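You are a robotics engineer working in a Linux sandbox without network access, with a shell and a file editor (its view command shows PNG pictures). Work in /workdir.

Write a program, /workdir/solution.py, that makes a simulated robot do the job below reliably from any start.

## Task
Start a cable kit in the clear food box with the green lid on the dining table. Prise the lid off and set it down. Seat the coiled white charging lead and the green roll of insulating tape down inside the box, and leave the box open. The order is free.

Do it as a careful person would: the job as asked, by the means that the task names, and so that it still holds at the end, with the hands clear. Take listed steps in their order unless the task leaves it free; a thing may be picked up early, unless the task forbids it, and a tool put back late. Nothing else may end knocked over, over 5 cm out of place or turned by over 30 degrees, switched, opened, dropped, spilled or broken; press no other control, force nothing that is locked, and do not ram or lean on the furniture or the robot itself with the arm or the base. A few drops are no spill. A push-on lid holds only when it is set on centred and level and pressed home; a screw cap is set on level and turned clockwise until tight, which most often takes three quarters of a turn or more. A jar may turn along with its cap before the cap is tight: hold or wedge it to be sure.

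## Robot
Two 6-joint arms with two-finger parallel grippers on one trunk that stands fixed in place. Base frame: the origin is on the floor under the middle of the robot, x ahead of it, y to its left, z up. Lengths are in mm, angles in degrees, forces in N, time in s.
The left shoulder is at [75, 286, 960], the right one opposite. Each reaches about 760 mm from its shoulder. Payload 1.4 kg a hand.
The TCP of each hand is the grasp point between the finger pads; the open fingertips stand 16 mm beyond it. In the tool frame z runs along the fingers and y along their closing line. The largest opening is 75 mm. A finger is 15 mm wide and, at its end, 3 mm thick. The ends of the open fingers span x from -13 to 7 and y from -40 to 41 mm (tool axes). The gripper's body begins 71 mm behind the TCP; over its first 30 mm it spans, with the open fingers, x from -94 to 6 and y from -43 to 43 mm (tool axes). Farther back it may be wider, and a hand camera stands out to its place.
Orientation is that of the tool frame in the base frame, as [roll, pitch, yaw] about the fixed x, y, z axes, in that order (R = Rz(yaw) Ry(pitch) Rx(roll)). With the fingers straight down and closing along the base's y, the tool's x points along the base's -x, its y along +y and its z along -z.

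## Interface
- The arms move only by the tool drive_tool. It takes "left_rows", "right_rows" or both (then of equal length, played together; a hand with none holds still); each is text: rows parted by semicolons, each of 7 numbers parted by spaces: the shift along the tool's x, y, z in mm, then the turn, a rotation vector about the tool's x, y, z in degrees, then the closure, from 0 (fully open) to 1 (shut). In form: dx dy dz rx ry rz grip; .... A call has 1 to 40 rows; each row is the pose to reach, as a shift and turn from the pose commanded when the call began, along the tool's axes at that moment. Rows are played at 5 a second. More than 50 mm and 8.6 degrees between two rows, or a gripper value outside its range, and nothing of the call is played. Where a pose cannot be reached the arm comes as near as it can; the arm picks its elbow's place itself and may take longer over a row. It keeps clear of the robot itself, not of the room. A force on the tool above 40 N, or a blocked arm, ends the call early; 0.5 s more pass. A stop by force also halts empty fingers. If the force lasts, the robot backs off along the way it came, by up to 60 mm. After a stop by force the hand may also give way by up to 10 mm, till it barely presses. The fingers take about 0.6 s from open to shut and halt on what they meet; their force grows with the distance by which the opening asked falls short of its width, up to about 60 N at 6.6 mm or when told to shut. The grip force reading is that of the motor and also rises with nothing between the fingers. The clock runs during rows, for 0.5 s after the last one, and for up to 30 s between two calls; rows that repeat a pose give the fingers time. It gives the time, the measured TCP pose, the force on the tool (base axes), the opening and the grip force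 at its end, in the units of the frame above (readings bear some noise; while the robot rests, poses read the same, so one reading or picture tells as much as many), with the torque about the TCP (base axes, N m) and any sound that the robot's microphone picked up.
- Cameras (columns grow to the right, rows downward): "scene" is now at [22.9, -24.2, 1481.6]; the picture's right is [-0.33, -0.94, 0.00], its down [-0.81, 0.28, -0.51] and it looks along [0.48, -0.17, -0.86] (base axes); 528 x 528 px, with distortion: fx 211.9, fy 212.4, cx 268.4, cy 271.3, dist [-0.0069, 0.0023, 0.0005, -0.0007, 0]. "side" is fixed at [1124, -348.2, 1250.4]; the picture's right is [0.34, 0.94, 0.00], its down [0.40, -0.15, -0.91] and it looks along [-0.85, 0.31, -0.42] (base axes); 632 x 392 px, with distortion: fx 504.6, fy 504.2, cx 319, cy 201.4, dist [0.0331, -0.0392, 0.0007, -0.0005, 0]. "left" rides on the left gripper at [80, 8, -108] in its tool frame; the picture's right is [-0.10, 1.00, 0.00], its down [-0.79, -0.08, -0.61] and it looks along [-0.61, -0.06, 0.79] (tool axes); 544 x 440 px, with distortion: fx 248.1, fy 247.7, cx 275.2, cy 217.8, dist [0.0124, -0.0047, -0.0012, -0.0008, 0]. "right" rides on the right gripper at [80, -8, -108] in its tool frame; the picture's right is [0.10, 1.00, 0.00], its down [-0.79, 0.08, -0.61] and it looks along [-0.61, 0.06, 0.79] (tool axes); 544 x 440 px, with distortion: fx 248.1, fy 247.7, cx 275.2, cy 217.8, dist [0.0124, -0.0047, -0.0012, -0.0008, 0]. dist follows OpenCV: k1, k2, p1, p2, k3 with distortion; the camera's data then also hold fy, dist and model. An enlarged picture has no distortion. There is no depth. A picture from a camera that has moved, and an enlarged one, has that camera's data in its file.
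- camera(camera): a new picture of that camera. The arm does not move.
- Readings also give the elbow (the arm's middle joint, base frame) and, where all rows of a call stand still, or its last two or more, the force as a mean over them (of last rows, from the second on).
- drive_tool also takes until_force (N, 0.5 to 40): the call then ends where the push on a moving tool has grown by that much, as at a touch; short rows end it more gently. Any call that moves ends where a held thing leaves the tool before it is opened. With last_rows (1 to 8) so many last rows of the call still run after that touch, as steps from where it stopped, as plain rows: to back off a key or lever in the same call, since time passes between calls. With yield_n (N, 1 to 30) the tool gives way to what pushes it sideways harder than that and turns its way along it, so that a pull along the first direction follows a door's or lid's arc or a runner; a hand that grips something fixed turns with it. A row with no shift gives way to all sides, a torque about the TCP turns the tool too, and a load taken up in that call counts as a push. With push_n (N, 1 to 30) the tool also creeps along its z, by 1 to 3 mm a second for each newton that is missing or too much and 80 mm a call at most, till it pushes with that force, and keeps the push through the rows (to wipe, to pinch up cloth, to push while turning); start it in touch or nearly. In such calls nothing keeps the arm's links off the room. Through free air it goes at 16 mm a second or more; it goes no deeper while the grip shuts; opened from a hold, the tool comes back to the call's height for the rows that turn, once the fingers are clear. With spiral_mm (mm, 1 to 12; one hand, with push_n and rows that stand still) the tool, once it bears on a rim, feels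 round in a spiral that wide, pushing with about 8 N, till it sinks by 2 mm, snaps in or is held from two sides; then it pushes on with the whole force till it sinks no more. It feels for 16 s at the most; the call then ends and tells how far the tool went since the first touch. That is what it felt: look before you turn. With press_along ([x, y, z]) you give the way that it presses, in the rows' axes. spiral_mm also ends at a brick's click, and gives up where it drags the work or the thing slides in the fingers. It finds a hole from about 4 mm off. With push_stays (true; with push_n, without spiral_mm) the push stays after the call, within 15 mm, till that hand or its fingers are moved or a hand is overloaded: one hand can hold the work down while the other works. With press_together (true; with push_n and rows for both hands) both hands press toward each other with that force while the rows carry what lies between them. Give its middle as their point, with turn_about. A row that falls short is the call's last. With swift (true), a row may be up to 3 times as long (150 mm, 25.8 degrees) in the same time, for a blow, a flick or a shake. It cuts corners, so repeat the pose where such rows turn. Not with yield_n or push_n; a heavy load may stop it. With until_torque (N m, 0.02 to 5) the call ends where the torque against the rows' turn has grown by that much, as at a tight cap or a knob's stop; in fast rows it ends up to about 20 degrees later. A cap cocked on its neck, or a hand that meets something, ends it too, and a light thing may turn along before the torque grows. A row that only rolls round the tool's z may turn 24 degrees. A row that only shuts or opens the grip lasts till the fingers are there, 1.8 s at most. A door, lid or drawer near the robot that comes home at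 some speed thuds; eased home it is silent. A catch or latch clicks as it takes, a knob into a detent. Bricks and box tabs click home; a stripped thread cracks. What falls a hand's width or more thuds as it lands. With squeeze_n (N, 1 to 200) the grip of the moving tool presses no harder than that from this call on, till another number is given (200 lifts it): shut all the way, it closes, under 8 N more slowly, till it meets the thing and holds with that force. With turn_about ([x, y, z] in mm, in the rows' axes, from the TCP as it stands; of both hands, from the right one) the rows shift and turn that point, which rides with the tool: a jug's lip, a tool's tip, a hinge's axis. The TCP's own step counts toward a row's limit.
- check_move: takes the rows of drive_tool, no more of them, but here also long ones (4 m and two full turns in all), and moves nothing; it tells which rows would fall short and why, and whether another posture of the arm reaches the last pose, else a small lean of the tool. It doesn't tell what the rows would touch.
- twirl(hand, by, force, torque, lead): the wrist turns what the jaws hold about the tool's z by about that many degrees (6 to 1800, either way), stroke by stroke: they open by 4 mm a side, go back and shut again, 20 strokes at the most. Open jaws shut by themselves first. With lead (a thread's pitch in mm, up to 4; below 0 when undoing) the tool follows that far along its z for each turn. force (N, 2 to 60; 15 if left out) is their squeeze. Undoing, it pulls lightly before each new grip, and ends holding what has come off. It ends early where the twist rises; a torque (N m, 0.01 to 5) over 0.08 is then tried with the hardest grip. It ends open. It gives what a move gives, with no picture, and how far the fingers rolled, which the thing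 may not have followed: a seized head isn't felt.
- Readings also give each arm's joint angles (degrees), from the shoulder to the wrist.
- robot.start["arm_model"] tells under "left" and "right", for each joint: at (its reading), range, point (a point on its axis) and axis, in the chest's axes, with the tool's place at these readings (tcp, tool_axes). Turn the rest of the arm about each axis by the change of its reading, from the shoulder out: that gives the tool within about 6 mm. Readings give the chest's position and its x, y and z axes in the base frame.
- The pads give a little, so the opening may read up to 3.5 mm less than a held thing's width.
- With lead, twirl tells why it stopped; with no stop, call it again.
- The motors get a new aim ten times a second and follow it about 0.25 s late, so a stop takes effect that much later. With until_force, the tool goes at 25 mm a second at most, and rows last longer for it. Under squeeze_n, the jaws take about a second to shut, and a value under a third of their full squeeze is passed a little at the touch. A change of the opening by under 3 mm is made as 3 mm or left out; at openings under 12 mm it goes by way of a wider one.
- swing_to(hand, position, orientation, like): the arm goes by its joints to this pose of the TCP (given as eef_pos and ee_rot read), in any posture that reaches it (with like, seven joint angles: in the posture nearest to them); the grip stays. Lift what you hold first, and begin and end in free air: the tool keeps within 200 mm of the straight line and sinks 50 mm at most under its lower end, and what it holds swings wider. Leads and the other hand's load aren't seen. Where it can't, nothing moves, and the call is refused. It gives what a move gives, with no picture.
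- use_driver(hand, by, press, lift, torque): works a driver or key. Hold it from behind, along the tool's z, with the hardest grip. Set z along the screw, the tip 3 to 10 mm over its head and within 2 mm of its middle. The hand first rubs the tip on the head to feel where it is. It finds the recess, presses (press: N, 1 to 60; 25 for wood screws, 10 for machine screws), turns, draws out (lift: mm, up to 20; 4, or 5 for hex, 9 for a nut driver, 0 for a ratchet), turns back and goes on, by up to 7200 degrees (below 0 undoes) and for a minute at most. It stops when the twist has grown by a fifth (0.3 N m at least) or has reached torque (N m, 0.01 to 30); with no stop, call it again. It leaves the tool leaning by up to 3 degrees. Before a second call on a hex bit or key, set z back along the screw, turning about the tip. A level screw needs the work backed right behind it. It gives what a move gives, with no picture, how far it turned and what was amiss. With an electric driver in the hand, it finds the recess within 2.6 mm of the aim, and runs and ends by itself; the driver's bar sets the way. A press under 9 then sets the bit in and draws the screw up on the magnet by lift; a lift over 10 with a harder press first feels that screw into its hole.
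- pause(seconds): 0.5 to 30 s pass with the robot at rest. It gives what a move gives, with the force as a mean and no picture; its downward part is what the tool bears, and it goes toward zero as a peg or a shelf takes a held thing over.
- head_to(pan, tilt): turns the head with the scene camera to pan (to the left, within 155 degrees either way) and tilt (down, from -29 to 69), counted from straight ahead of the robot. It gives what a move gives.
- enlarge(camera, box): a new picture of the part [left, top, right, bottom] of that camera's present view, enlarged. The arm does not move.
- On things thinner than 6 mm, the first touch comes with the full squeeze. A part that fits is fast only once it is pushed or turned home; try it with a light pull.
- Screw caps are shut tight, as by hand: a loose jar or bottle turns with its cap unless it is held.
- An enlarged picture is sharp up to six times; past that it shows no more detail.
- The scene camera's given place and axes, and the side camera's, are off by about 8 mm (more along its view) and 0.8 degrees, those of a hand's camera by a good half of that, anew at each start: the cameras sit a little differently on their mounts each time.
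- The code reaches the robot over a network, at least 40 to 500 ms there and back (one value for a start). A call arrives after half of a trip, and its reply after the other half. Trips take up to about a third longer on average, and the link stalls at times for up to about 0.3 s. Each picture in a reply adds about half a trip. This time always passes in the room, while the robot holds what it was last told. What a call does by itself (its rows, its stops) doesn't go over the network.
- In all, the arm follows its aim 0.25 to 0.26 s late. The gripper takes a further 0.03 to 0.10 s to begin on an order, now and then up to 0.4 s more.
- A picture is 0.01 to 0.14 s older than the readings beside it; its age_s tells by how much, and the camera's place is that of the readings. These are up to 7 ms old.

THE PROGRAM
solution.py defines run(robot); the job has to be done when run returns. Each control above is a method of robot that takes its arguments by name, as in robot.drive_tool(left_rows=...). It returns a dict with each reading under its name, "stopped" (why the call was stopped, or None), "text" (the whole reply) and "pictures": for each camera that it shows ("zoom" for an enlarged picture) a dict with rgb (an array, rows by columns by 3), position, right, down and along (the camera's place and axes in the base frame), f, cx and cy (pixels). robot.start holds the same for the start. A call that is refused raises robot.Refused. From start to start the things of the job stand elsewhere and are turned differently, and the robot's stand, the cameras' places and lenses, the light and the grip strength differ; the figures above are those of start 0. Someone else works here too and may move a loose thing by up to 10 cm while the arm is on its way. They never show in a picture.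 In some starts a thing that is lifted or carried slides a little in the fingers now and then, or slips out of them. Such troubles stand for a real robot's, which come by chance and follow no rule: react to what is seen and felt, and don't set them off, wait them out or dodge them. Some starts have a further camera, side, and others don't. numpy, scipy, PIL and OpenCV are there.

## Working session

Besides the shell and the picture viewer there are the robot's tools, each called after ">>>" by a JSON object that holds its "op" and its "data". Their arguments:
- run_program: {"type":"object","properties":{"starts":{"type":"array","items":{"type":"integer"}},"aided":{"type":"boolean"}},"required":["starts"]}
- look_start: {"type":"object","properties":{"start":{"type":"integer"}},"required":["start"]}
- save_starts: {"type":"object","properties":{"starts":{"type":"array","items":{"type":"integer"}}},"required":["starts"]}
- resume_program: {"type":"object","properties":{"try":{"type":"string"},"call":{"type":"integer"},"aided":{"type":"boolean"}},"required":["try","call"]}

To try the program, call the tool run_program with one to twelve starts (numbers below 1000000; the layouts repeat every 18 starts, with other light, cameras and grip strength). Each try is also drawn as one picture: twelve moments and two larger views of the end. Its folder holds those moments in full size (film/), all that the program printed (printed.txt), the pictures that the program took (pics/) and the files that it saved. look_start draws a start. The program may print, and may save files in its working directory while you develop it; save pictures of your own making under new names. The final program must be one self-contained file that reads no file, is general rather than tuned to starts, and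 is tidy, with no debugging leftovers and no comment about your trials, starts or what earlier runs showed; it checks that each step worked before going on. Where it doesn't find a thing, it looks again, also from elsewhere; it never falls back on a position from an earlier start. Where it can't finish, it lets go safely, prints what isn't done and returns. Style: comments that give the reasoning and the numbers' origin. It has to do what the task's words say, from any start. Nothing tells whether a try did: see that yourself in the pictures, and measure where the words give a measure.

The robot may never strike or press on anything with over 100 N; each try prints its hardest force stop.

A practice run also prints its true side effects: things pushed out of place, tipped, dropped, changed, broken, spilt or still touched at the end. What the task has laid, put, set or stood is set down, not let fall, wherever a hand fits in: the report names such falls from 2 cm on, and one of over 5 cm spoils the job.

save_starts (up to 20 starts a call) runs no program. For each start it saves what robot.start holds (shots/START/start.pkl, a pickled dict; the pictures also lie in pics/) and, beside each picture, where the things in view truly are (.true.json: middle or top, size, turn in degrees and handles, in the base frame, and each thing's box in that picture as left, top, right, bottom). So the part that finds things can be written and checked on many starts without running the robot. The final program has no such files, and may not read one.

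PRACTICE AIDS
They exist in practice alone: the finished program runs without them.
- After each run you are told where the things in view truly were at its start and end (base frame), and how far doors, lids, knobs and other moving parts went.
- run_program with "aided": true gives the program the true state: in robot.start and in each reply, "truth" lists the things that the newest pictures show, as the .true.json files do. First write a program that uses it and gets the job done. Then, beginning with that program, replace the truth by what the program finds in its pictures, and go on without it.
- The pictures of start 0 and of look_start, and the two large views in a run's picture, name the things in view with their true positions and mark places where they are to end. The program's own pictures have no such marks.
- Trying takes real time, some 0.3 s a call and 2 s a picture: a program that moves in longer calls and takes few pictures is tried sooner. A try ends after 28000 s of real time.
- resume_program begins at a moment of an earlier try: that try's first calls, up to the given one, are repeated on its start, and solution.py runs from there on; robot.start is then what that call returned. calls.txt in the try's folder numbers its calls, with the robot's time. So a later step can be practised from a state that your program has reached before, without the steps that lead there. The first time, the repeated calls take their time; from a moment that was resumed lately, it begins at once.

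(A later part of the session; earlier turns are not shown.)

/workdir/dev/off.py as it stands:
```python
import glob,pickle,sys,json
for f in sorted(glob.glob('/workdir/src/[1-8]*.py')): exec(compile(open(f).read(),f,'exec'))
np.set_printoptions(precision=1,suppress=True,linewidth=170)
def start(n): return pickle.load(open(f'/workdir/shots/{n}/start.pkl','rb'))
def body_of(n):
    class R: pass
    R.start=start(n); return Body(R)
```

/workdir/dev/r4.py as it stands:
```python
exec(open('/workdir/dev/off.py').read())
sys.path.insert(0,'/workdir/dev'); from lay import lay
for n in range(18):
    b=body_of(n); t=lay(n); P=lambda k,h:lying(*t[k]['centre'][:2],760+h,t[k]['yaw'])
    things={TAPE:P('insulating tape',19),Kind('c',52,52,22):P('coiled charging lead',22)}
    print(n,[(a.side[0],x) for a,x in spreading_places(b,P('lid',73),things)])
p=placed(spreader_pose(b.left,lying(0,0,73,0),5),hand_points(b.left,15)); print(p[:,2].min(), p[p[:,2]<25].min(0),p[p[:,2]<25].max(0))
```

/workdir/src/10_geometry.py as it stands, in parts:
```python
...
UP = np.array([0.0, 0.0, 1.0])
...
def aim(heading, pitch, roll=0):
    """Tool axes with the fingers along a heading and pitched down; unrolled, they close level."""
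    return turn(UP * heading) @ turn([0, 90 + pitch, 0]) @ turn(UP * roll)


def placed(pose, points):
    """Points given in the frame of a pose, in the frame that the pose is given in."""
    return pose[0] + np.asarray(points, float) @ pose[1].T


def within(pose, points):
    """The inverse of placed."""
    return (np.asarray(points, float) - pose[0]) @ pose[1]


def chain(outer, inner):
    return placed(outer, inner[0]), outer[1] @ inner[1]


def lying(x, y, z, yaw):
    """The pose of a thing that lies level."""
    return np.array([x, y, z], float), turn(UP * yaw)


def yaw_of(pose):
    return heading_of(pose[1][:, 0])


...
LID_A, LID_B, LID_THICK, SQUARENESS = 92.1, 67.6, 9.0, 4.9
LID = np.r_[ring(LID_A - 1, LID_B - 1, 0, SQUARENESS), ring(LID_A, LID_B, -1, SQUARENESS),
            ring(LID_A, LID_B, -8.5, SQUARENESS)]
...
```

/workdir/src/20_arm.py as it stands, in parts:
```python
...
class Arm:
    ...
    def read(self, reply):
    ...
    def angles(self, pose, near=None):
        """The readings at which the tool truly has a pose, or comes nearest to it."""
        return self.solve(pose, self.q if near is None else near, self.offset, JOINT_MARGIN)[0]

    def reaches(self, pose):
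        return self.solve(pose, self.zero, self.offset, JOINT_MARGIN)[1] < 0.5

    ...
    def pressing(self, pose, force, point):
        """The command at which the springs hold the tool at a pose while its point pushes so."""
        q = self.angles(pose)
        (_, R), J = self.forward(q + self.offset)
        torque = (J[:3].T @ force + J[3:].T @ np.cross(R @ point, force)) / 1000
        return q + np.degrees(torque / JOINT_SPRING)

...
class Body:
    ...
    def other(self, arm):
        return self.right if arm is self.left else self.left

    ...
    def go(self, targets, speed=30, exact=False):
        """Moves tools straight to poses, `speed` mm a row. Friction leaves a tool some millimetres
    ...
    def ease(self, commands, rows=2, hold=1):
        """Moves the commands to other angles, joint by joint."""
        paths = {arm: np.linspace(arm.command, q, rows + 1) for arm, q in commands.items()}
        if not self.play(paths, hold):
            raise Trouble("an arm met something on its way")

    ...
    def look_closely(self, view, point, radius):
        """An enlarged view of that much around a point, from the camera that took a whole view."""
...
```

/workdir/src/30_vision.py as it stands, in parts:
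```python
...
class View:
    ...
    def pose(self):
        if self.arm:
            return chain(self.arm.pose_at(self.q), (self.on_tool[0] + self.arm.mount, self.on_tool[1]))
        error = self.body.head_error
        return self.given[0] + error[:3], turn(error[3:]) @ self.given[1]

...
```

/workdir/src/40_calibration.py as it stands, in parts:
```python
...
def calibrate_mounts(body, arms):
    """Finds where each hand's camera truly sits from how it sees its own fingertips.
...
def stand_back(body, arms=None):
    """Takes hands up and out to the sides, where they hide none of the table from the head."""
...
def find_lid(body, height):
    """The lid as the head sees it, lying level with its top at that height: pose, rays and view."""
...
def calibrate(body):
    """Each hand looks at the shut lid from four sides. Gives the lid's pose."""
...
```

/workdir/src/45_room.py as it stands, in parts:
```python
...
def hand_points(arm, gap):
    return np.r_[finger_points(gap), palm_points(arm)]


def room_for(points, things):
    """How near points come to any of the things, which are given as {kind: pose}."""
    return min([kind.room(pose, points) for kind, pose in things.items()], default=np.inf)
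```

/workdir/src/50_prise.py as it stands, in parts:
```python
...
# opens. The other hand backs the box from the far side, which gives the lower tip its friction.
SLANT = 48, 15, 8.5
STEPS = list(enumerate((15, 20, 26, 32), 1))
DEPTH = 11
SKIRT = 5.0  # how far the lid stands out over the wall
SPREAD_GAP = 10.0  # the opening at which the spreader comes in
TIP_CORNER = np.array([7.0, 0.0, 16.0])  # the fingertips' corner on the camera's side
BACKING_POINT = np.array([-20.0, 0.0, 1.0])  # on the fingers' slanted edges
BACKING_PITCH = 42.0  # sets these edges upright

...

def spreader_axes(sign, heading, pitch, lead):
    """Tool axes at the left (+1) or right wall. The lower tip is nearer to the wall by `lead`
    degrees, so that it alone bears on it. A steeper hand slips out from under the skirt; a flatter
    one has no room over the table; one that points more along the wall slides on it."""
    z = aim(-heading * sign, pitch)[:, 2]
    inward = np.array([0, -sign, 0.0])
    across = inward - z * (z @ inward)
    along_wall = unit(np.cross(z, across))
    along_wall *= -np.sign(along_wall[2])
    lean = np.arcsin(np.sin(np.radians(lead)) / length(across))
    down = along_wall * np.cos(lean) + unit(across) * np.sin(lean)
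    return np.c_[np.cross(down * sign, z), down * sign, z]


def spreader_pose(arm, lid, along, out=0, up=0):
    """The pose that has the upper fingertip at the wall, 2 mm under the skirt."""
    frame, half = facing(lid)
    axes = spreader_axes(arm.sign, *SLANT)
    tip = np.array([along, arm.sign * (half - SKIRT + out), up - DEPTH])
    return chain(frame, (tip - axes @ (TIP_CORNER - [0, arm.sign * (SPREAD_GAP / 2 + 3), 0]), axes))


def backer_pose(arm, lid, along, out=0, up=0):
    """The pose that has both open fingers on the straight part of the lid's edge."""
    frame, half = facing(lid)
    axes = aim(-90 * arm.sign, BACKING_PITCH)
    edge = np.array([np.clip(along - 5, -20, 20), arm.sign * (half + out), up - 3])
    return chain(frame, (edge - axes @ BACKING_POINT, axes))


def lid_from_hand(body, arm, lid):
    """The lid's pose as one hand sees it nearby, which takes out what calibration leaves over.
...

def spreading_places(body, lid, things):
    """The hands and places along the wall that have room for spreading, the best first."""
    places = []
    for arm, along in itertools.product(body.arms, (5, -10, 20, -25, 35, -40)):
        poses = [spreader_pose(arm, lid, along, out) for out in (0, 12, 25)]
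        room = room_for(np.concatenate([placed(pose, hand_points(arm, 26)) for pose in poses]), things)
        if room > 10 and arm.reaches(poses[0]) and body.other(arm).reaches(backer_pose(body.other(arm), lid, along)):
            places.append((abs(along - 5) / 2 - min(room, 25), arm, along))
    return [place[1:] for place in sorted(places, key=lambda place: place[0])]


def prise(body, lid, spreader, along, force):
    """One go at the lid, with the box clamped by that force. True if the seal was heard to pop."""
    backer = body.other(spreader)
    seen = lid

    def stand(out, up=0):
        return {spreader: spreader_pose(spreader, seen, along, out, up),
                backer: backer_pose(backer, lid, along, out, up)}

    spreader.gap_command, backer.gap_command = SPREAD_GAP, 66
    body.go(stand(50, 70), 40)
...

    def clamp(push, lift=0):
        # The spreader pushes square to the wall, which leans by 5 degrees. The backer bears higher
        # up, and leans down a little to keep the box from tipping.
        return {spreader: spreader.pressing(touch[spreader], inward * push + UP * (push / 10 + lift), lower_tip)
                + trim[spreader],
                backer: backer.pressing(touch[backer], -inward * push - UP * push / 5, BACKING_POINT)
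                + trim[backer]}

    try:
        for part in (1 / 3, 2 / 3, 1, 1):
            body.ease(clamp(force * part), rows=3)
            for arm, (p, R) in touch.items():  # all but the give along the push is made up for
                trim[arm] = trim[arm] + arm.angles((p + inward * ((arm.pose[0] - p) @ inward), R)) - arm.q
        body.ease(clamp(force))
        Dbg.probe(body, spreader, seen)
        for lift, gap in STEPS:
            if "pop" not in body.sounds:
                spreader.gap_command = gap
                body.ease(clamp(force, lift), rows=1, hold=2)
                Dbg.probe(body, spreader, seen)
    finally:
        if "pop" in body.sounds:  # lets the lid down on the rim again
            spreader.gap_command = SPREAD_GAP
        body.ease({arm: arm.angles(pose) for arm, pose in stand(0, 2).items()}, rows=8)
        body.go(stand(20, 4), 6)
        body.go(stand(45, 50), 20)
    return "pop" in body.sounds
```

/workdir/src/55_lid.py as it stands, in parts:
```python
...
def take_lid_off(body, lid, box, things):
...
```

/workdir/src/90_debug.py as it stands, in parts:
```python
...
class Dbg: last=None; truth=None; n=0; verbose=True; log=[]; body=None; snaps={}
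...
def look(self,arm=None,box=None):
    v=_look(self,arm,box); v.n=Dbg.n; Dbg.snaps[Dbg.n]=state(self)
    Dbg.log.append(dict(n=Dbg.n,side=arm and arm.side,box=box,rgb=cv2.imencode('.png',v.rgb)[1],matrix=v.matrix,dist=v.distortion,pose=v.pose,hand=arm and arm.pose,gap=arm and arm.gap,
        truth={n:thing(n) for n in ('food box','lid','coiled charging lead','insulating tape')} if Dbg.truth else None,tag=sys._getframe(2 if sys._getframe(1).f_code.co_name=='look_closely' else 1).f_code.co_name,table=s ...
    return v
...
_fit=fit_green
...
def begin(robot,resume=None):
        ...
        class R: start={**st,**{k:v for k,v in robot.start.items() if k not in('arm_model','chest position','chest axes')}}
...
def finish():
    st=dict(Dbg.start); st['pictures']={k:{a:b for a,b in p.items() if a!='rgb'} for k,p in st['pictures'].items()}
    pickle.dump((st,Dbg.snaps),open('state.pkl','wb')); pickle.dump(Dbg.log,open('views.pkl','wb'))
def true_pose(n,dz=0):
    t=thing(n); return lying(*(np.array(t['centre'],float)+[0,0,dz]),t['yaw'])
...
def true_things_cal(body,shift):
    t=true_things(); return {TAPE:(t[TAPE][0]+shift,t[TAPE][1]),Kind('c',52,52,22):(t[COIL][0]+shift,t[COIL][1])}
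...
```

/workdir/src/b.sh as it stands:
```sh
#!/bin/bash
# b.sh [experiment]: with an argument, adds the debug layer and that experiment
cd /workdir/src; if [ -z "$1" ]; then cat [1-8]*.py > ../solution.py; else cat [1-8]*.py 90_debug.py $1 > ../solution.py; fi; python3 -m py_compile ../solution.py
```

```bash
cd /workdir/src; python3 - <<'E'
s=open('50_prise.py').read()
a=s.index("SLANT = 48"); b=s.index("SKIRT = 5.0")
s=s[:a]+s[b:]
s=s.replace("def spreader_pose(arm, lid, along, out=0, up=0):","def spreader_pose(arm, lid, along, slant, out=0, up=0):").replace("*SLANT)","*slant)").replace("up - DEPTH])","up - LID_THICK - 2])")
s=s.replace('''BACKING_PITCH = 42.0''','''# The spreader's heading into the wall and its pitch. The lower tip has the friction of its pad only
# while the fingers meet the wall at over 42 degrees; these give 44. The steeper one keeps the hand
# just clear of the table, the flatter one asks less of the wrist's range.
SLANTS = (55, 23), (51, 19)
BACKING_PITCH = 42.0''')
a=s.index("def spreader_axes"); b=s.index("    z = aim(-heading")
s=s[:a]+'''def spreader_axes(sign, heading, pitch, lead=8.5):
    """Tool axes at the left (+1) or right wall. The lower tip is nearer to the wall by `lead`
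    degrees, 3 more than the wall leans, so that it alone bears on it."""
'''+s[b:]
a=s.index("def spreading_places"); b=s.index("    backer = body.other(spreader)")
s=s[:a]+'''def spreading_ways(body, lid, things):
    """The hands, places along the wall and slants that have reach and room, each with a cost."""
    ways = {}
    for arm, along, slant in itertools.product(body.arms, (5, -10, 20, -25, 35, -40), SLANTS):
        poses = [spreader_pose(arm, lid, along, slant, out) for out in (0, 12, 25)]
        room = room_for(np.concatenate([placed(pose, hand_points(arm, 26)) for pose in poses]), things)
        backer = body.other(arm)
        if room > 10 and arm.reaches(poses[0]) and backer.reaches(backer_pose(backer, lid, along)):
            ways[arm, along, slant] = abs(along - 5) / 2 - min(room, 25) + 20 * SLANTS.index(slant)
    return ways


def prise(body, lid, spreader, along, slant, force):
    """One go at the lid, with the box clamped by that force. True if the seal was heard to pop."""
'''+s[b:]
s=s.replace("spreader_pose(spreader, seen, along, out, up)","spreader_pose(spreader, seen, along, slant, out, up)")
s=s.replace('''        body.ease(clamp(force))
''','''            if part == 1:  # the arm bends more than its readings tell, which its camera shows
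                axes = spreader_pose(spreader, lid_from_hand(body, spreader, seen), along, slant)[1]
                touch[spreader] = placed(touch[spreader], lower_tip) - axes @ lower_tip, axes
        body.ease(clamp(force))
''')
s=s.replace("for lift, gap in STEPS:","for gap in (15, 20, 25):").replace("clamp(force, lift)","clamp(force)").replace("def clamp(push, lift=0):","def clamp(push):").replace('''inward * push + UP * (push / 10 + lift), lower_tip)
                + trim[spreader],''','''(inward + UP / 10) * push, lower_tip) + trim[spreader],''').replace('''-inward * push - UP * push / 5, BACKING_POINT)
                + trim[backer]}''','''-(inward + UP / 5) * push, BACKING_POINT) + trim[backer]}''')
open('50_prise.py','w').write(s)
E
cat > x5.py <<'E'
def run(robot):
    body=begin(robot); Dbg.verbose=None
    try:
        print('unsure',len(calibrate_mounts(body,body.arms))); lid=calibrate(body)
        shift=lid[0]-true_pose('lid',5)[0]; print('shift',shift)
        whole=body.look(); things=true_things_cal(body,shift)
        for p in things.values(): body.look_closely(whole,p[0],80)
        tried=[]
        for N in (22,28,28):
            ways=spreading_ways(body,lid,things)
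            if not ways: print('no place'); return
            way=min(ways,key=lambda w:ways[w]+30*tried.count(w)); tried.append(way); print('way',way[0].side,way[1:],N)
            if prise(body,lid,*way,N): break
            stand_back(body); lid=find_lid(body,body.table+73)[0]
        else: print('NO POP'); return
        lid=lid_from_hand(body,way[0],lid); box=lying(*lid[0][:2],body.table+69,yaw_of(lid)); Dbg.verbose=False
        take_lid_off(body,lid,box,things)
        whole=body.look(); body.look_closely(whole,box[0]-30*UP,130)
    except Trouble as e: print('TROUBLE',e)
    finally: finish()
E
./b.sh x5.py; sed -i 's/for a,x in spreading_places(b,P(.lid.,73),things)/for (a,x,s),c in sorted(spreading_ways(b,P("lid",73),things).items(),key=lambda i:i[1])[:5]/; s/(a.side\[0\],x)/(a.side[0],x,s[0])/; $d' ../dev/r4.py; python3 ../dev/r4.py
```

```text
0 [('r', -40, 55), ('l', -40, 51), ('r', -40, 51)]
1 [('r', 5, 55), ('r', -10, 55), ('r', 20, 55), ('r', -25, 55), ('r', 5, 51)]
2 [('r', 5, 55), ('r', -10, 55), ('r', 20, 55), ('r', -25, 55), ('r', 35, 55)]
3 [('l', 5, 55), ('l', 20, 55), ('l', 5, 51), ('l', -10, 51), ('l', -25, 51)]
4 [('r', 5, 55), ('r', 20, 55), ('r', 35, 55), ('r', 5, 51), ('r', -10, 51)]
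5 []
6 []
7 [('l', -10, 55), ('l', -25, 55), ('l', -40, 55), ('r', -10, 51), ('l', -25, 51)]
8 [('r', 5, 55), ('r', -10, 55), ('r', 20, 55), ('r', -25, 55), ('r', 5, 51)]
9 [('l', 5, 55), ('l', -10, 55), ('l', 20, 55), ('l', -25, 55), ('l', 35, 55)]
10 [('l', 20, 55), ('l', 35, 55), ('l', 20, 51), ('l', 35, 51)]
11 [('l', 20, 55), ('l', 35, 55), ('l', 35, 51), ('l', 20, 51)]
12 [('l', 5, 55), ('l', 20, 55), ('l', 5, 51), ('l', 35, 55), ('l', -10, 51)]
13 [('r', -10, 55), ('r', 5, 55), ('r', -25, 55), ('r', 20, 55), ('r', -40, 55)]
14 [('l', 35, 55), ('l', 20, 55), ('r', 5, 51), ('r', -25, 51), ('r', -10, 51)]
15 [('r', 5, 55), ('l', -10, 55), ('l', 5, 55), ('r', -10, 55), ('l', -25, 55)]
16 [('l', 5, 55), ('r', 5, 55), ('l', -10, 55), ('l', 20, 55), ('r', -10, 55)]
17 [('r', 5, 55), ('r', -10, 55), ('r', 20, 55), ('r', -25, 55), ('r', 35, 55)]
```

>>> {"op": "run_program", "data": {"starts": [2,9], "aided": true}}

```text
start 2: the program ran to its end; ended at 147 s after 125 calls; force stops 0; side effects: none; picture: runs/033_start2/film.png
truly, at the start (base frame, mm): food box middle [480.0, -50.0, 795.0], turned 0.0 degrees; coiled charging lead middle [594.0, -291.0, 771.0], turned 135.0 degrees; insulating tape middle [568.0, 164.0, 769.0], turned 135.0 degrees; lid middle [480.0, -50.0, 828.0], turned 0.0 degrees
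truly, at the end (base frame, mm): food box middle [490.0, -47.0, 795.0], turned 2.0 degrees; coiled charging lead middle [594.0, -291.0, 771.0], turned 135.0 degrees; insulating tape middle [568.0, 164.0, 769.0], turned 135.0 degrees; lid middle [490.0, -47.0, 828.0], turned 2.0 degrees
truly, parts that move: salt mill top turns from 0 (shut) to 360 (open) degrees: 0 at the start, 0 to 0 on the way, 0 at the end; pepper mill top turns from 0 (shut) to 360 (open) degrees: 0 at the start, 0 to 0 on the way, 0 at the end; wallet flap turns from 0 (shut) to 175 (open) degrees: -0 at the start, -0 to -0 on the way, -0 at the end
box [480, -50, 795] y0 t0 | lid [480, -50, 828] y0 t0 | coil [594, -291, 771] y135 t0 | tape [568, 164, 769] y135 t0
unsure 0
adjust 9 [467.4 -59.1 834.6] -0.0 worst 1.56 [ 0.5 -0.1  0.2  3.8 -0.5 -0.3] [-1.5 -0.3  1.2  4.5  0.8 -2.2] [-16.4   2.2  -0.3   0.4   0.5  -0.3] [-1.  -4.3 10.3] [ 0.3  1.1 -0.3] 1.1s
shift [-12.6  -9.1   1.6]
way right (5, (55, 23)) 22
   g10.0 G0.2 up 4,65.7,-10.9 low -7.3,63.4,-21.8 lead 8.3 nz 0.76 p 23 z819 t0,0 
   g14.8 G0.1 up 7,66.4,-7.6 low -7.8,63.4,-21.9 lead 8.4 nz 0.75 p 23 z820 t0,0 
   g19.2 G0.1 up 10,67.1,-7.6 low -7.4,63.0,-25.2 lead 9.5 nz 0.76 p 21 z821 t1,1 
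   g24.8 G0.0 up 12,68.4,-6.5 low -9.0,63.0,-28.0 lead 10.2 nz 0.77 p 20 z823 t3,3 
way right (-10, (55, 23)) 28
   g10.0 G0.1 up -7,65.1,-11.0 low -18.1,62.7,-21.9 lead 8.7 nz 0.76 p 22 z820 t0,0 
   g14.5 G0.1 up -4,66.2,-7.9 low -19.0,63.1,-22.1 lead 8.7 nz 0.76 p 22 z821 t0,0 
   g19.8 G0.1 up -4,67.4,-6.1 low -21.9,63.3,-24.1 lead 9.3 nz 0.77 p 21 z823 t2,2 
   g23.8 G0.0 up -3,69.0,-5.4 low -23.5,63.7,-26.1 lead 10.2 nz 0.77 p 20 z824 t3,3 
way right (20, (55, 23)) 28
   g9.2 G0.1 up 20,65.1,-14.0 low 9.5,62.6,-24.5 lead 9.4 nz 0.73 p 23 z818 t0,0 
   g14.8 G0.2 up 24,65.9,-9.8 low 10.0,62.6,-24.5 lead 9.2 nz 0.73 p 23 z819 t0,0 
   g19.0 G0.1 up 26,67.1,-7.5 low 9.0,62.9,-25.2 lead 9.7 nz 0.74 p 22 z821 t1,1 
   g24.2 G0.0 up 28,68.1,-6.8 low 7.5,62.4,-28.3 lead 10.8 nz 0.74 p 20 z823 t2,2 
NO POP

start 9: the program ran to its end; ended at 153 s after 128 calls; force stops 0; side effects: none; picture: runs/033_start9/film.png
truly, at the start (base frame, mm): food box middle [480.0, 50.0, 795.0], turned 0.0 degrees; coiled charging lead middle [614.0, -157.0, 771.0], turned -96.0 degrees; insulating tape middle [418.0, 346.0, 769.0], turned -42.0 degrees; lid middle [480.0, 50.0, 828.0], turned 0.0 degrees
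truly, at the end (base frame, mm): food box middle [482.0, 49.0, 795.0], turned 2.0 degrees; coiled charging lead middle [614.0, -157.0, 771.0], turned -96.0 degrees; insulating tape middle [418.0, 346.0, 769.0], turned -42.0 degrees; lid middle [482.0, 49.0, 828.0], turned 2.0 degrees
truly, parts that move: salt mill top turns from 0 (shut) to 360 (open) degrees: 0 at the start, 0 to 0 on the way, 0 at the end; wallet flap turns from 0 (shut) to 175 (open) degrees: -0 at the start, -0 to -0 on the way, -0 at the end; pepper mill top turns from 0 (shut) to 360 (open) degrees: 0 at the start, 0 to 0 on the way, 0 at the end
box [480, 50, 795] y0 t0 | lid [480, 50, 828] y0 t0 | coil [614, -157, 771] y-96 t0 | tape [418, 346, 769] y-42 t0
unsure 0
adjust 9 [480.1  53.7 831.5] -0.1 worst 1.09 [-1.1  0.   0.   1.3  0.   1.5] [ 0.4 -0.1  0.3  0.3  0.9 -0.4] [-2.6 -1.1  1.8 -0.1 -0.2  0.1] [5.2 1.2 4.4] [10.9 -7.8 -0.8] 0.9s
shift [ 0.1  3.7 -1.5]
way left (5, (55, 23)) 22
   g9.8 G0.0 up 6,65.3,-11.8 low -5.5,63.0,-22.7 lead 8.3 nz 0.75 p 23 z816 t0,0 
   g14.3 G0.0 up 9,65.8,-8.6 low -5.6,62.8,-22.7 lead 8.5 nz 0.75 p 23 z818 t0,0 
   g19.9 G0.1 up 11,66.7,-7.9 low -7.4,62.7,-26.1 lead 8.9 nz 0.76 p 22 z819 t1,1 
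   g24.1 G0.1 up 13,68.1,-7.3 low -8.0,62.8,-28.5 lead 10.1 nz 0.76 p 20 z820 t3,3 
way left (-10, (55, 23)) 28
   g9.1 G0.0 up -9,64.9,-12.4 low -19.4,62.6,-22.8 lead 8.8 nz 0.75 p 23 z816 t0,0 
   g14.7 G0.0 up -5,65.4,-9.2 low -19.9,62.2,-23.7 lead 8.8 nz 0.75 p 22 z818 t0,0 
   g18.9 G0.0 up -4,66.2,-8.3 low -21.4,62.2,-25.8 lead 9.2 nz 0.75 p 22 z819 t1,1 
   g24.1 G0.0 up -2,67.6,-7.4 low -23.0,62.3,-28.7 lead 10.1 nz 0.76 p 20 z821 t3,3 
way right (5, (55, 23)) 28
   g10.1 G0.1 up 10,66.2,-9.7 low -2.0,63.8,-20.7 lead 8.6 nz 0.76 p 23 z819 t0,0 
   g14.3 G0.0 up 12,67.1,-6.7 low -2.1,64.0,-20.7 lead 8.9 nz 0.76 p 22 z821 t0,0 
   g19.6 G0.0 up 13,68.6,-5.3 low -4.6,64.5,-23.0 lead 9.2 nz 0.76 p 22 z822 t2,2 
   g23.8 G0.1 up 15,70.9,-2.2 low -5.4,65.9,-23.2 lead 9.6 nz 0.76 p 21 z824 t3,3 
NO POP
```

```bash
cd /workdir/src; cat > x7.py <<'E'
TRIES=[(nz,ny,N) for nz,ny,N in ((.67,.05,12),(.67,.05,24),(.60,.05,12),(.72,.05,12),(.72,.05,24),(.78,.05,12),(.85,.05,12),(.72,0,12),(.72,.11,12),(.72,-.1,12),(.64,0,12))]
def run(robot):
    body=begin(robot,('024_start3',26)); Dbg.verbose=None; S,B=body.left,body.right; G=40
    low=TIP_CORNER+[0,G/2+3,0]; n=np.array([0,-.993,.118])
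    try:
        shift=np.array([-7.5,2,.9]); first=True
        for nz,ny,N in TRIES:
          try:
            t=true_pose('lid',5); lid=lying(*(t[0]+shift),0); seen=lid
            for p in range(12,40,2):
                h=np.degrees(np.arcsin((nz+.118*np.sin(np.radians(p)))/.993/np.cos(np.radians(p))))
                lead=least_squares(lambda l:n@spreader_axes(1,h,p,l[0])[:,1]-ny,[5.]).x[0]; R=spreader_axes(1,h,p,lead)
                P=(np.array([0,63,-15])-R@low,R); z=placed(P,hand_points(S,G))[:,2].min()+73
                if z>6 and S.reaches(chain(lid,P)): break
            else: print(nz,ny,'no pose'); continue
            def stand(out,up=0): return {S:chain(seen,(P[0]+[0,out,up],R)),B:backer_pose(B,lid,5,out,up)}
            S.gap_command=G; B.gap_command=66
            if first: body.go(stand(50,70),40); first=False
            body.go(stand(15,5),20,exact=True); seen=lid_from_hand(body,S,lid); body.go(stand(3),6,exact=True); T=stand(-1); inward=np.array([0,-1.,0]); trim={S:0,B:0}
            def cmd(N,f=0): return {S:S.pressing(T[S],(inward+UP*.12)*N-UP*f,low)+trim[S],B:B.pressing(T[B],-(inward+UP/5)*N,BACKING_POINT)+trim[B]}
            for part in (.5,1,1):
                body.ease(cmd(N*part),3)
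                for a,(q,A) in T.items(): trim[a]=trim[a]+a.angles((q+inward*((a.pose[0]-q)@inward),A))-a.q
            body.ease(cmd(N)); f=_fit(body.look(S),LID,seen,[8]*3+[4]*3,S.pose[0])[0]; m=n@f[1].T@S.pose[1]; z0=placed(S.pose,low)[2]; o=[]
            for F in np.arange(2,24,1.5):
                body.ease(cmd(N,F),1,0); o.append(z0-placed(S.pose,low)[2])
                if len(o)>1 and o[-1]-o[-2]>2.2: break
            print(f'nz {nz} ny {ny} N {N} h{h:.0f} p{p} | meas {m[2]:.3f} {m[1]:.3f} z{within(f,placed(S.pose,low))[2]+o[-1]:.0f} | slip at {F}',np.array(o),body.sounds)
            body.ease({a:a.angles(q) for a,q in stand(1).items()},6); body.go(stand(15,5),8)
          except Trouble as e: print(nz,ny,e)
    finally: finish()
E
./b.sh x7.py
```

```text
(no output)
```

>>> {"op": "resume_program", "data": {"try": "024_start3", "call": 26, "aided": true}}

```text
start 3: the program crashed; ended at 159 s after 133 calls; force stops 0; side effects: none; picture: runs/034_start3/film.png
truly, at the start (base frame, mm): food box middle [530.0, -50.0, 795.0], turned 0.0 degrees; coiled charging lead middle [471.0, -281.0, 771.0], turned -86.0 degrees; insulating tape middle [579.0, 76.0, 769.0], turned 140.0 degrees; lid middle [530.0, -50.0, 828.0], turned 0.0 degrees
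truly, at the end (base frame, mm): food box middle [533.0, -22.0, 795.0], turned 0.0 degrees; coiled charging lead middle [471.0, -281.0, 771.0], turned -86.0 degrees; insulating tape middle [579.0, 76.0, 769.0], turned 140.0 degrees; lid middle [533.0, -22.0, 828.0], turned 0.0 degrees; salt mill middle [853.0, -144.0, 810.0], turned -90.0 degrees; salt mill top middle [853.0, -144.0, 881.0], turned to 0.0 degrees (shut 0.0, open 360.0); mayonnaise bottle middle [902.0, 53.0, 847.0], turned -40.0 degrees; mill tray middle [898.0, -138.0, 767.0], turned -82.0 degrees; lid middle [902.0, 53.0, 921.0], turned -40.0 degrees; chilli sauce bottle middle [902.0, -32.0, 829.0], turned -30.0 degrees; lid middle [902.0, -32.0, 886.0], turned -30.0 degrees; condiment caddy middle [928.0, 55.0, 867.0], turned -87.0 degrees; relish bottle middle [946.0, 131.0, 842.0], turned -60.0 degrees; pepper mill middle [942.0, -132.0, 810.0], turned -90.0 degrees; pepper mill top middle [942.0, -132.0, 881.0], turned to 0.0 degrees (shut 0.0, open 360.0); wallet flap middle [922.0, -255.0, 780.0], turned to -0.0 degrees (shut 0.0, open 175.0)
truly, parts that move: salt mill top turns from 0 (shut) to 360 (open) degrees: 0 at the start, 0 to 0 on the way, 0 at the end; wallet flap turns from 0 (shut) to 175 (open) degrees: -0 at the start, -0 to -0 on the way, -0 at the end; pepper mill top turns from 0 (shut) to 360 (open) degrees: 0 at the start, 0 to 0 on the way, 0 at the end
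box [530, -50, 795] y0 t0 | lid [530, -50, 828] y0 t0 | coil [471, -281, 771] y-86 t0 | tape [579, 76, 769] y140 t0
[52] l [521.2  29.5 825.7] F[-1  1  4] g40 ; r [ 520.4 -135.5  813.1] F[2 0 0] g66 stopped in row 1 (left hand): the arm was blocked (hand on something outside); the commanded pose is now the measured one  box [529, -52, 795] y0 t0 | lid [529, -52, 828] y0 t0
0.67 0.05 an arm met something on its way
nz 0.67 ny 0.05 N 24 h46 p12 | meas 0.658 0.122 z-14 | slip at 11.0 [20.3 22.3 23.3 25.1 26.5 27.9 30.4] 
nz 0.6 ny 0.05 N 12 h40 p12 | meas 0.574 0.067 z-14 | slip at 3.5 [ 6.8 18.2] 
nz 0.72 ny 0.05 N 12 h50 p12 | meas 0.703 0.061 z-16 | slip at 8.0 [0.8 1.2 1.9 3.5 8.8] 
nz 0.72 ny 0.05 N 24 h50 p12 | meas 0.689 0.080 z-17 | slip at 15.5 [ 2.   2.2  3.1  3.6  4.2  4.9  5.5  6.1  7.3 21.2] 
nz 0.78 ny 0.05 N 12 h56 p12 | meas 0.768 0.064 z-15 | slip at 20.0 [ 1.1  1.7  3.1  3.8  5.2  6.   7.5  9.5 10.5 11.9 12.8 14.2 16.6] 
solution.py:989: RuntimeWarning: invalid value encountered in arcsin
  h=np.degrees(np.arcsin((nz+.118*np.sin(np.radians(p)))/.993/np.cos(np.radians(p))))
Traceback (most recent call last):
  File "solution.py", line 990, in run
    lead=least_squares(lambda l:n@spreader_axes(1,h,p,l[0])[:,1]-ny,[5.]).x[0]; R=spreader_axes(1,h,p,lead)
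         ~~~~~~~~~~~~~^^^^^^^^^^^^^^^^^^^^^^^^^^^^^^^^^^^^^^^^^^^^^^^^^^^
ValueError: Residuals are not finite in the initial point.
```

```bash
cd /workdir && ls src dev runs | head -100 && cat src/10_geometry.py src/20_arm.py
```

```text
dev:
an1.py
an2.py
an3.py
build.sh
cal.py
e1.py
e10.py
e2.py
e3.py
e4.py
e5.py
e6.py
e7.py
e8.py
e9.py
fing.py
fitscale.py
fitshape.py
kin.py
kin2.py
lay.py
lib.py
off.py
r1.py
r2.py
r3.py
r4.py
r5.py
reach.py
rect.py
sheet.py
stiff.py
tips.py
vis.py
vw.py

runs:
002_start7
003_start8
004_start0
005_start6
006_start6
007_start6
008_start1
009_start1
010_start8
011_start1
012_start1
013_start1
014_start16
014_start2
014_start5
015_start3
016_start3
017_start3
018_start3
019_start3
020_start3
021_start3
022_start3
023_start3
024_start3
025_start3
026_start3
027_start3
028_start3
029_start3
030_start3
031_start3
032_start3
033_start2
033_start9
034_start3

src:
10_geometry.py
20_arm.py
30_vision.py
40_calibration.py
45_room.py
50_prise.py
55_lid.py
90_debug.py
b.sh
x1.py
x2.py
x3.py
x4.py
x5.py
x6.py
x7.py
"""Opens the food box, lays its lid on the table and seats the coiled lead and the tape in the box.

Lengths are in mm, angles in degrees, forces in N. A pose is a pair (position, matrix of axes).
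"""
import itertools

import cv2
import numpy as np
from scipy import ndimage
from scipy.optimize import least_squares
from scipy.spatial import ConvexHull
from scipy.spatial.transform import Rotation

UP = np.array([0.0, 0.0, 1.0])
WIDEST = 75.0  # the largest opening of a hand


class Trouble(Exception):
    """A step cannot be finished."""


# ---------------------------------------------------------------- geometry

def turn(vector):
    """The matrix of a rotation vector."""
    return cv2.Rodrigues(np.radians(np.asarray(vector, float)))[0]


def turn_of(matrix):
    """The rotation vector of a matrix."""
    return np.degrees(Rotation.from_matrix(matrix).as_rotvec())


def length(vector):
    return float(np.linalg.norm(vector))


def unit(vector):
    return np.asarray(vector, float) / length(vector)


def level(heading):
    """The level unit vector of a heading."""
    return turn(UP * heading)[:, 0]


def heading_of(vector):
    return float(np.degrees(np.arctan2(vector[1], vector[0])))


def wrapped(angle, period=360):
    return (angle + period / 2) % period - period / 2


def aim(heading, pitch, roll=0):
    """Tool axes with the fingers along a heading and pitched down; unrolled, they close level."""
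    return turn(UP * heading) @ turn([0, 90 + pitch, 0]) @ turn(UP * roll)


def placed(pose, points):
    """Points given in the frame of a pose, in the frame that the pose is given in."""
    return pose[0] + np.asarray(points, float) @ pose[1].T


def within(pose, points):
    """The inverse of placed."""
    return (np.asarray(points, float) - pose[0]) @ pose[1]


def chain(outer, inner):
    return placed(outer, inner[0]), outer[1] @ inner[1]


def lying(x, y, z, yaw):
    """The pose of a thing that lies level."""
    return np.array([x, y, z], float), turn(UP * yaw)


def yaw_of(pose):
    return heading_of(pose[1][:, 0])


def tilt_of(pose):
    return float(np.degrees(np.arccos(np.clip(pose[1][2, 2], -1, 1))))


def ring(a, b, z, power=2.0, count=72):
    """Points of the level curve |x/a|^power + |y/b|^power = 1."""
    angles = np.arange(count) * 2 * np.pi / count
    c, s = np.cos(angles), np.sin(angles)
    radius = (abs(c) ** power + abs(s) ** power) ** (-1 / power)
    return np.c_[a * radius * c, b * radius * s, np.full(count, float(z))]


# The things' shapes, measured in pictures. The lid's frame is at the middle of its top, x along it.
LID_A, LID_B, LID_THICK, SQUARENESS = 92.1, 67.6, 9.0, 4.9
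LID = np.r_[ring(LID_A - 1, LID_B - 1, 0, SQUARENESS), ring(LID_A, LID_B, -1, SQUARENESS),
            ring(LID_A, LID_B, -8.5, SQUARENESS)]
SHUT_HEIGHT = 73.0  # the top of the shut box over the table
USUAL_TABLE = 760.0  # a dining table's height: a first guess, which the calibration refines


# ---------------------------------------------------------------- arms

# The joints' springs in N m per radian, from how far the tool yields to a known push.
JOINT_SPRING = np.array([80, 80, 80, 10, 10, 10.0])
JOINT_MARGIN = 3.0  # targets keep this far from the joints' ends, which leaves room for corrections
MM_PER_DEGREE = 3.0  # weighs a turn against a shift where a pose is not fully in reach


class Arm:
    """One arm. Its joints truly stand at their readings plus `offset`, which calibration finds."""

    def __init__(self, start, side):
        model = start["arm_model"][side]
        chest = np.array(start["chest position"], float), np.array(start["chest axes"], float).T
        self.side, self.sign = side, 1 if side == "left" else -1
        self.real = [i for i, axis in enumerate(model["axis"]) if length(axis) > 0.5]
        self.zero = np.array(model["at"], float)[self.real]
        self.low, self.high = np.array(model["range"], float)[self.real].T
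        self.points = placed(chest, model["point"])[self.real]
        self.axes = np.array([unit(chest[1] @ model["axis"][i]) for i in self.real])
        self.tool = placed(chest, model["tcp"]), chest[1] @ Rotation.from_matrix(
            np.array(model["tool_axes"], float).T).as_matrix()
        self.offset = np.zeros(6)
        self.mount = np.zeros(3)  # the hand camera's true place less its given one, in tool axes
        self.read(start)
        self.command, self.gap_command = self.q.copy(), self.gap

    def read(self, reply):
        side = self.side
        self.reading = (np.array(reply[side + "_eef_pos"], float),
                        Rotation.from_euler("xyz", reply[side + "_ee_rot"], degrees=True).as_matrix())
        self.gap = reply[side + "_finger_gap"]
        # The pose is given more finely than the angles, so the angles are taken from it.
        angles = np.array(reply[side + "_joint angles"], float)[self.real]
        self.q = self.solve(self.reading, angles, np.zeros(6), -5)[0]

    def forward(self, q):
        """The tool's pose at these angles, and its shift and turn per radian of each joint."""
        R, shift, points, axes = np.eye(3), np.zeros(3), [], []
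        for point, axis, angle in zip(self.points, self.axes, q - self.zero):
            points.append(R @ point + shift)
            axes.append(R @ axis)
            step = turn(axis * angle)
            shift, R = shift + R @ (point - step @ point), R @ step
        pose = chain((shift, R), self.tool)
        return pose, np.r_[np.cross(axes, pose[0] - np.array(points)).T, np.transpose(axes)]

    def solve(self, pose, q, offset, margin):
        """Damped Newton steps to the angles that come nearest to a pose; gives them and the miss."""
        low, high = self.low + margin, self.high - margin
        q = np.clip(q, low, high)
        for _ in range(40):
            (p, R), J = self.forward(q + offset)
            error = np.r_[pose[0] - p, turn_of(pose[1] @ R.T) * MM_PER_DEGREE]
            J = np.r_[np.radians(J[:3]), J[3:] * MM_PER_DEGREE]
            free = np.ones(6)
            for _ in range(2):  # the second pass leaves out the joints that press on their ends
                A = J * free
                step = np.linalg.solve(A.T @ A + 0.01 * np.eye(6), A.T @ error)
                free = free * ~(((q <= low) & (step < 0)) | ((q >= high) & (step > 0)))
            if abs(step).max() < 0.005:
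                break
            q = np.clip(q + step * min(1, 20 / abs(step).max()), low, high)
        return q, length(error)

    def angles(self, pose, near=None):
        """The readings at which the tool truly has a pose, or comes nearest to it."""
        return self.solve(pose, self.q if near is None else near, self.offset, JOINT_MARGIN)[0]

    def reaches(self, pose):
        return self.solve(pose, self.zero, self.offset, JOINT_MARGIN)[1] < 0.5

    def pose_at(self, q):
        return self.forward(q + self.offset)[0]

    @property
    def pose(self):
        return self.pose_at(self.q)

    def line(self, pose, speed):
        """Angles along the straight way from the present command to a pose, one set for each row."""
        p, R = self.pose_at(self.command)
        shift, spin = pose[0] - p, turn_of(pose[1] @ R.T)
        count = int(max(length(shift) / speed, length(spin) / min(7, speed / 3))) + 1
        path = [self.command]
        for part in np.arange(1, count + 1) / count:
            path.append(self.angles((p + shift * part, turn(spin * part) @ R), path[-1]))
        return path

    def pressing(self, pose, force, point):
        """The command at which the springs hold the tool at a pose while its point pushes so."""
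        q = self.angles(pose)
        (_, R), J = self.forward(q + self.offset)
        torque = (J[:3].T @ force + J[3:].T @ np.cross(R @ point, force)) / 1000
        return q + np.degrees(torque / JOINT_SPRING)

    def row(self, q, origin):
        p, R = self.forward(q)[0]
        return np.r_[within(origin, p), turn_of(origin[1].T @ R)]

    def rows(self, path):
        """The rows of drive_tool for angles along a way."""
        origin = self.forward(self.command)[0]
        grip = float(np.clip(1 - self.gap_command / WIDEST, 0, 1))
        return "; ".join(" ".join(f"{v:.3f}" for v in [*self.row(q, origin), grip]) for q in path)

    def row_sized(self, a, b):
        """Whether the step between two sets of angles is within a row's 50 mm and 8.6 degrees."""
        step = self.row(b, self.forward(a)[0])
        return length(step[:3]) < 47 and length(step[3:]) < 8.2


def resampled(path, count):
    """That many evenly spread steps along a way, without its beginning."""
    path = np.array(path)
    at = np.arange(1, count + 1) * (len(path) - 1) / count
    return np.array([np.interp(at, np.arange(len(path)), column) for column in path.T]).T


class Body:
    """Both arms and the cameras, in the terms of the calibrated room."""

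    def __init__(self, robot):
        self.robot = robot
        self.left, self.right = self.arms = [Arm(robot.start, side) for side in ("left", "right")]
        self.head_error = np.zeros(6)  # the scene camera's true shift and turn from its given pose
        self.table = USUAL_TABLE
        self.sounds = ""

    def other(self, arm):
        return self.right if arm is self.left else self.left

    def call(self, name, **arguments):
        reply = getattr(self.robot, name)(**arguments)
        self.sounds += str(reply.get("heard") or "")
        if "left_eef_pos" in reply:
            for arm in self.arms:
                arm.read(reply)
        return reply

    def play(self, paths, hold=0, **options):
        """Drives arms along ways of angles, together. False if the robot stopped by itself."""
        paths = {arm: np.clip(path, arm.low + 0.5, arm.high - 0.5) for arm, path in paths.items()}
        count = max(len(path) for path in paths.values()) - 1
        while True:
            steps = {arm: resampled(path, count) for arm, path in paths.items()}
            if all(arm.row_sized(a, b) for arm, path in steps.items()
                   for a, b in zip([paths[arm][0], *path], path)):
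                break
            count += 1 + count // 4
        steps = {arm: np.r_[path, np.repeat(path[-1:], hold, 0)] for arm, path in steps.items()}
        for first in range(0, count + hold, 40):
            part = {arm: path[first:first + 40] for arm, path in steps.items()}
            reply = self.call("drive_tool", **options,
                              **{arm.side + "_rows": arm.rows(path) for arm, path in part.items()})
            for arm, path in part.items():
                arm.command = arm.q.copy() if reply["stopped"] else path[-1]
            if reply["stopped"]:
                return False
        return True

    def go(self, targets, speed=30, exact=False):
        """Moves tools straight to poses, `speed` mm a row. Friction leaves a tool some millimetres
        short; with `exact`, what is missing is added to the command, twice at the most."""
        if not self.play({arm: arm.line(pose, speed) for arm, pose in targets.items()}):
            raise Trouble("an arm met something on its way")
        goals = {arm: arm.command.copy() for arm in targets}
        for _ in range(2 if exact else 0):
            off = {arm: q for arm, q in goals.items() if length(arm.pose_at(q)[0] - arm.pose[0]) > 1.5}
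            if off:
                self.ease({arm: arm.command + q - arm.q for arm, q in off.items()})

    def ease(self, commands, rows=2, hold=1):
        """Moves the commands to other angles, joint by joint."""
        paths = {arm: np.linspace(arm.command, q, rows + 1) for arm, q in commands.items()}
        if not self.play(paths, hold):
            raise Trouble("an arm met something on its way")

    def shift(self, arm, by, **how):
        """Moves a tool by that much from where it is."""
        self.go({arm: (arm.pose[0] + by, arm.pose[1])}, **how)

    def grip(self, gaps, squeeze=200):
        """Sets the fingers' openings with the arms at rest."""
        for arm, gap in gaps.items():
            arm.gap_command = gap
        self.play({arm: [arm.command] * 2 for arm in gaps}, hold=2, squeeze_n=squeeze)

    def look(self, arm=None, box=None):
        """A new view from a hand's camera or, with no arm, the head's; with a box, enlarged."""
        name = arm.side if arm else "scene"
        if box is None:
            picture = self.call("camera", camera=name)["pictures"][name]
        else:
            picture = self.call("enlarge", camera=name, box=[int(v) for v in box])["pictures"]["zoom"]
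        return View(self, picture, arm)

    def look_closely(self, view, point, radius):
        """An enlarged view of that much around a point, from the camera that took a whole view."""
        height, width = view.rgb.shape[:2]
        # An enlargement is sharp up to six times.
        part = np.clip(2 * radius * view.focal / length(point - view.pose[0]) / height, 1 / 6, 1)
        half = np.array([width, height]) * part / 2
        middle = np.clip(view.pixels(point), half, [width, height] - half)
        return self.look(view.arm, [*(middle - half), *(middle + half)])
```

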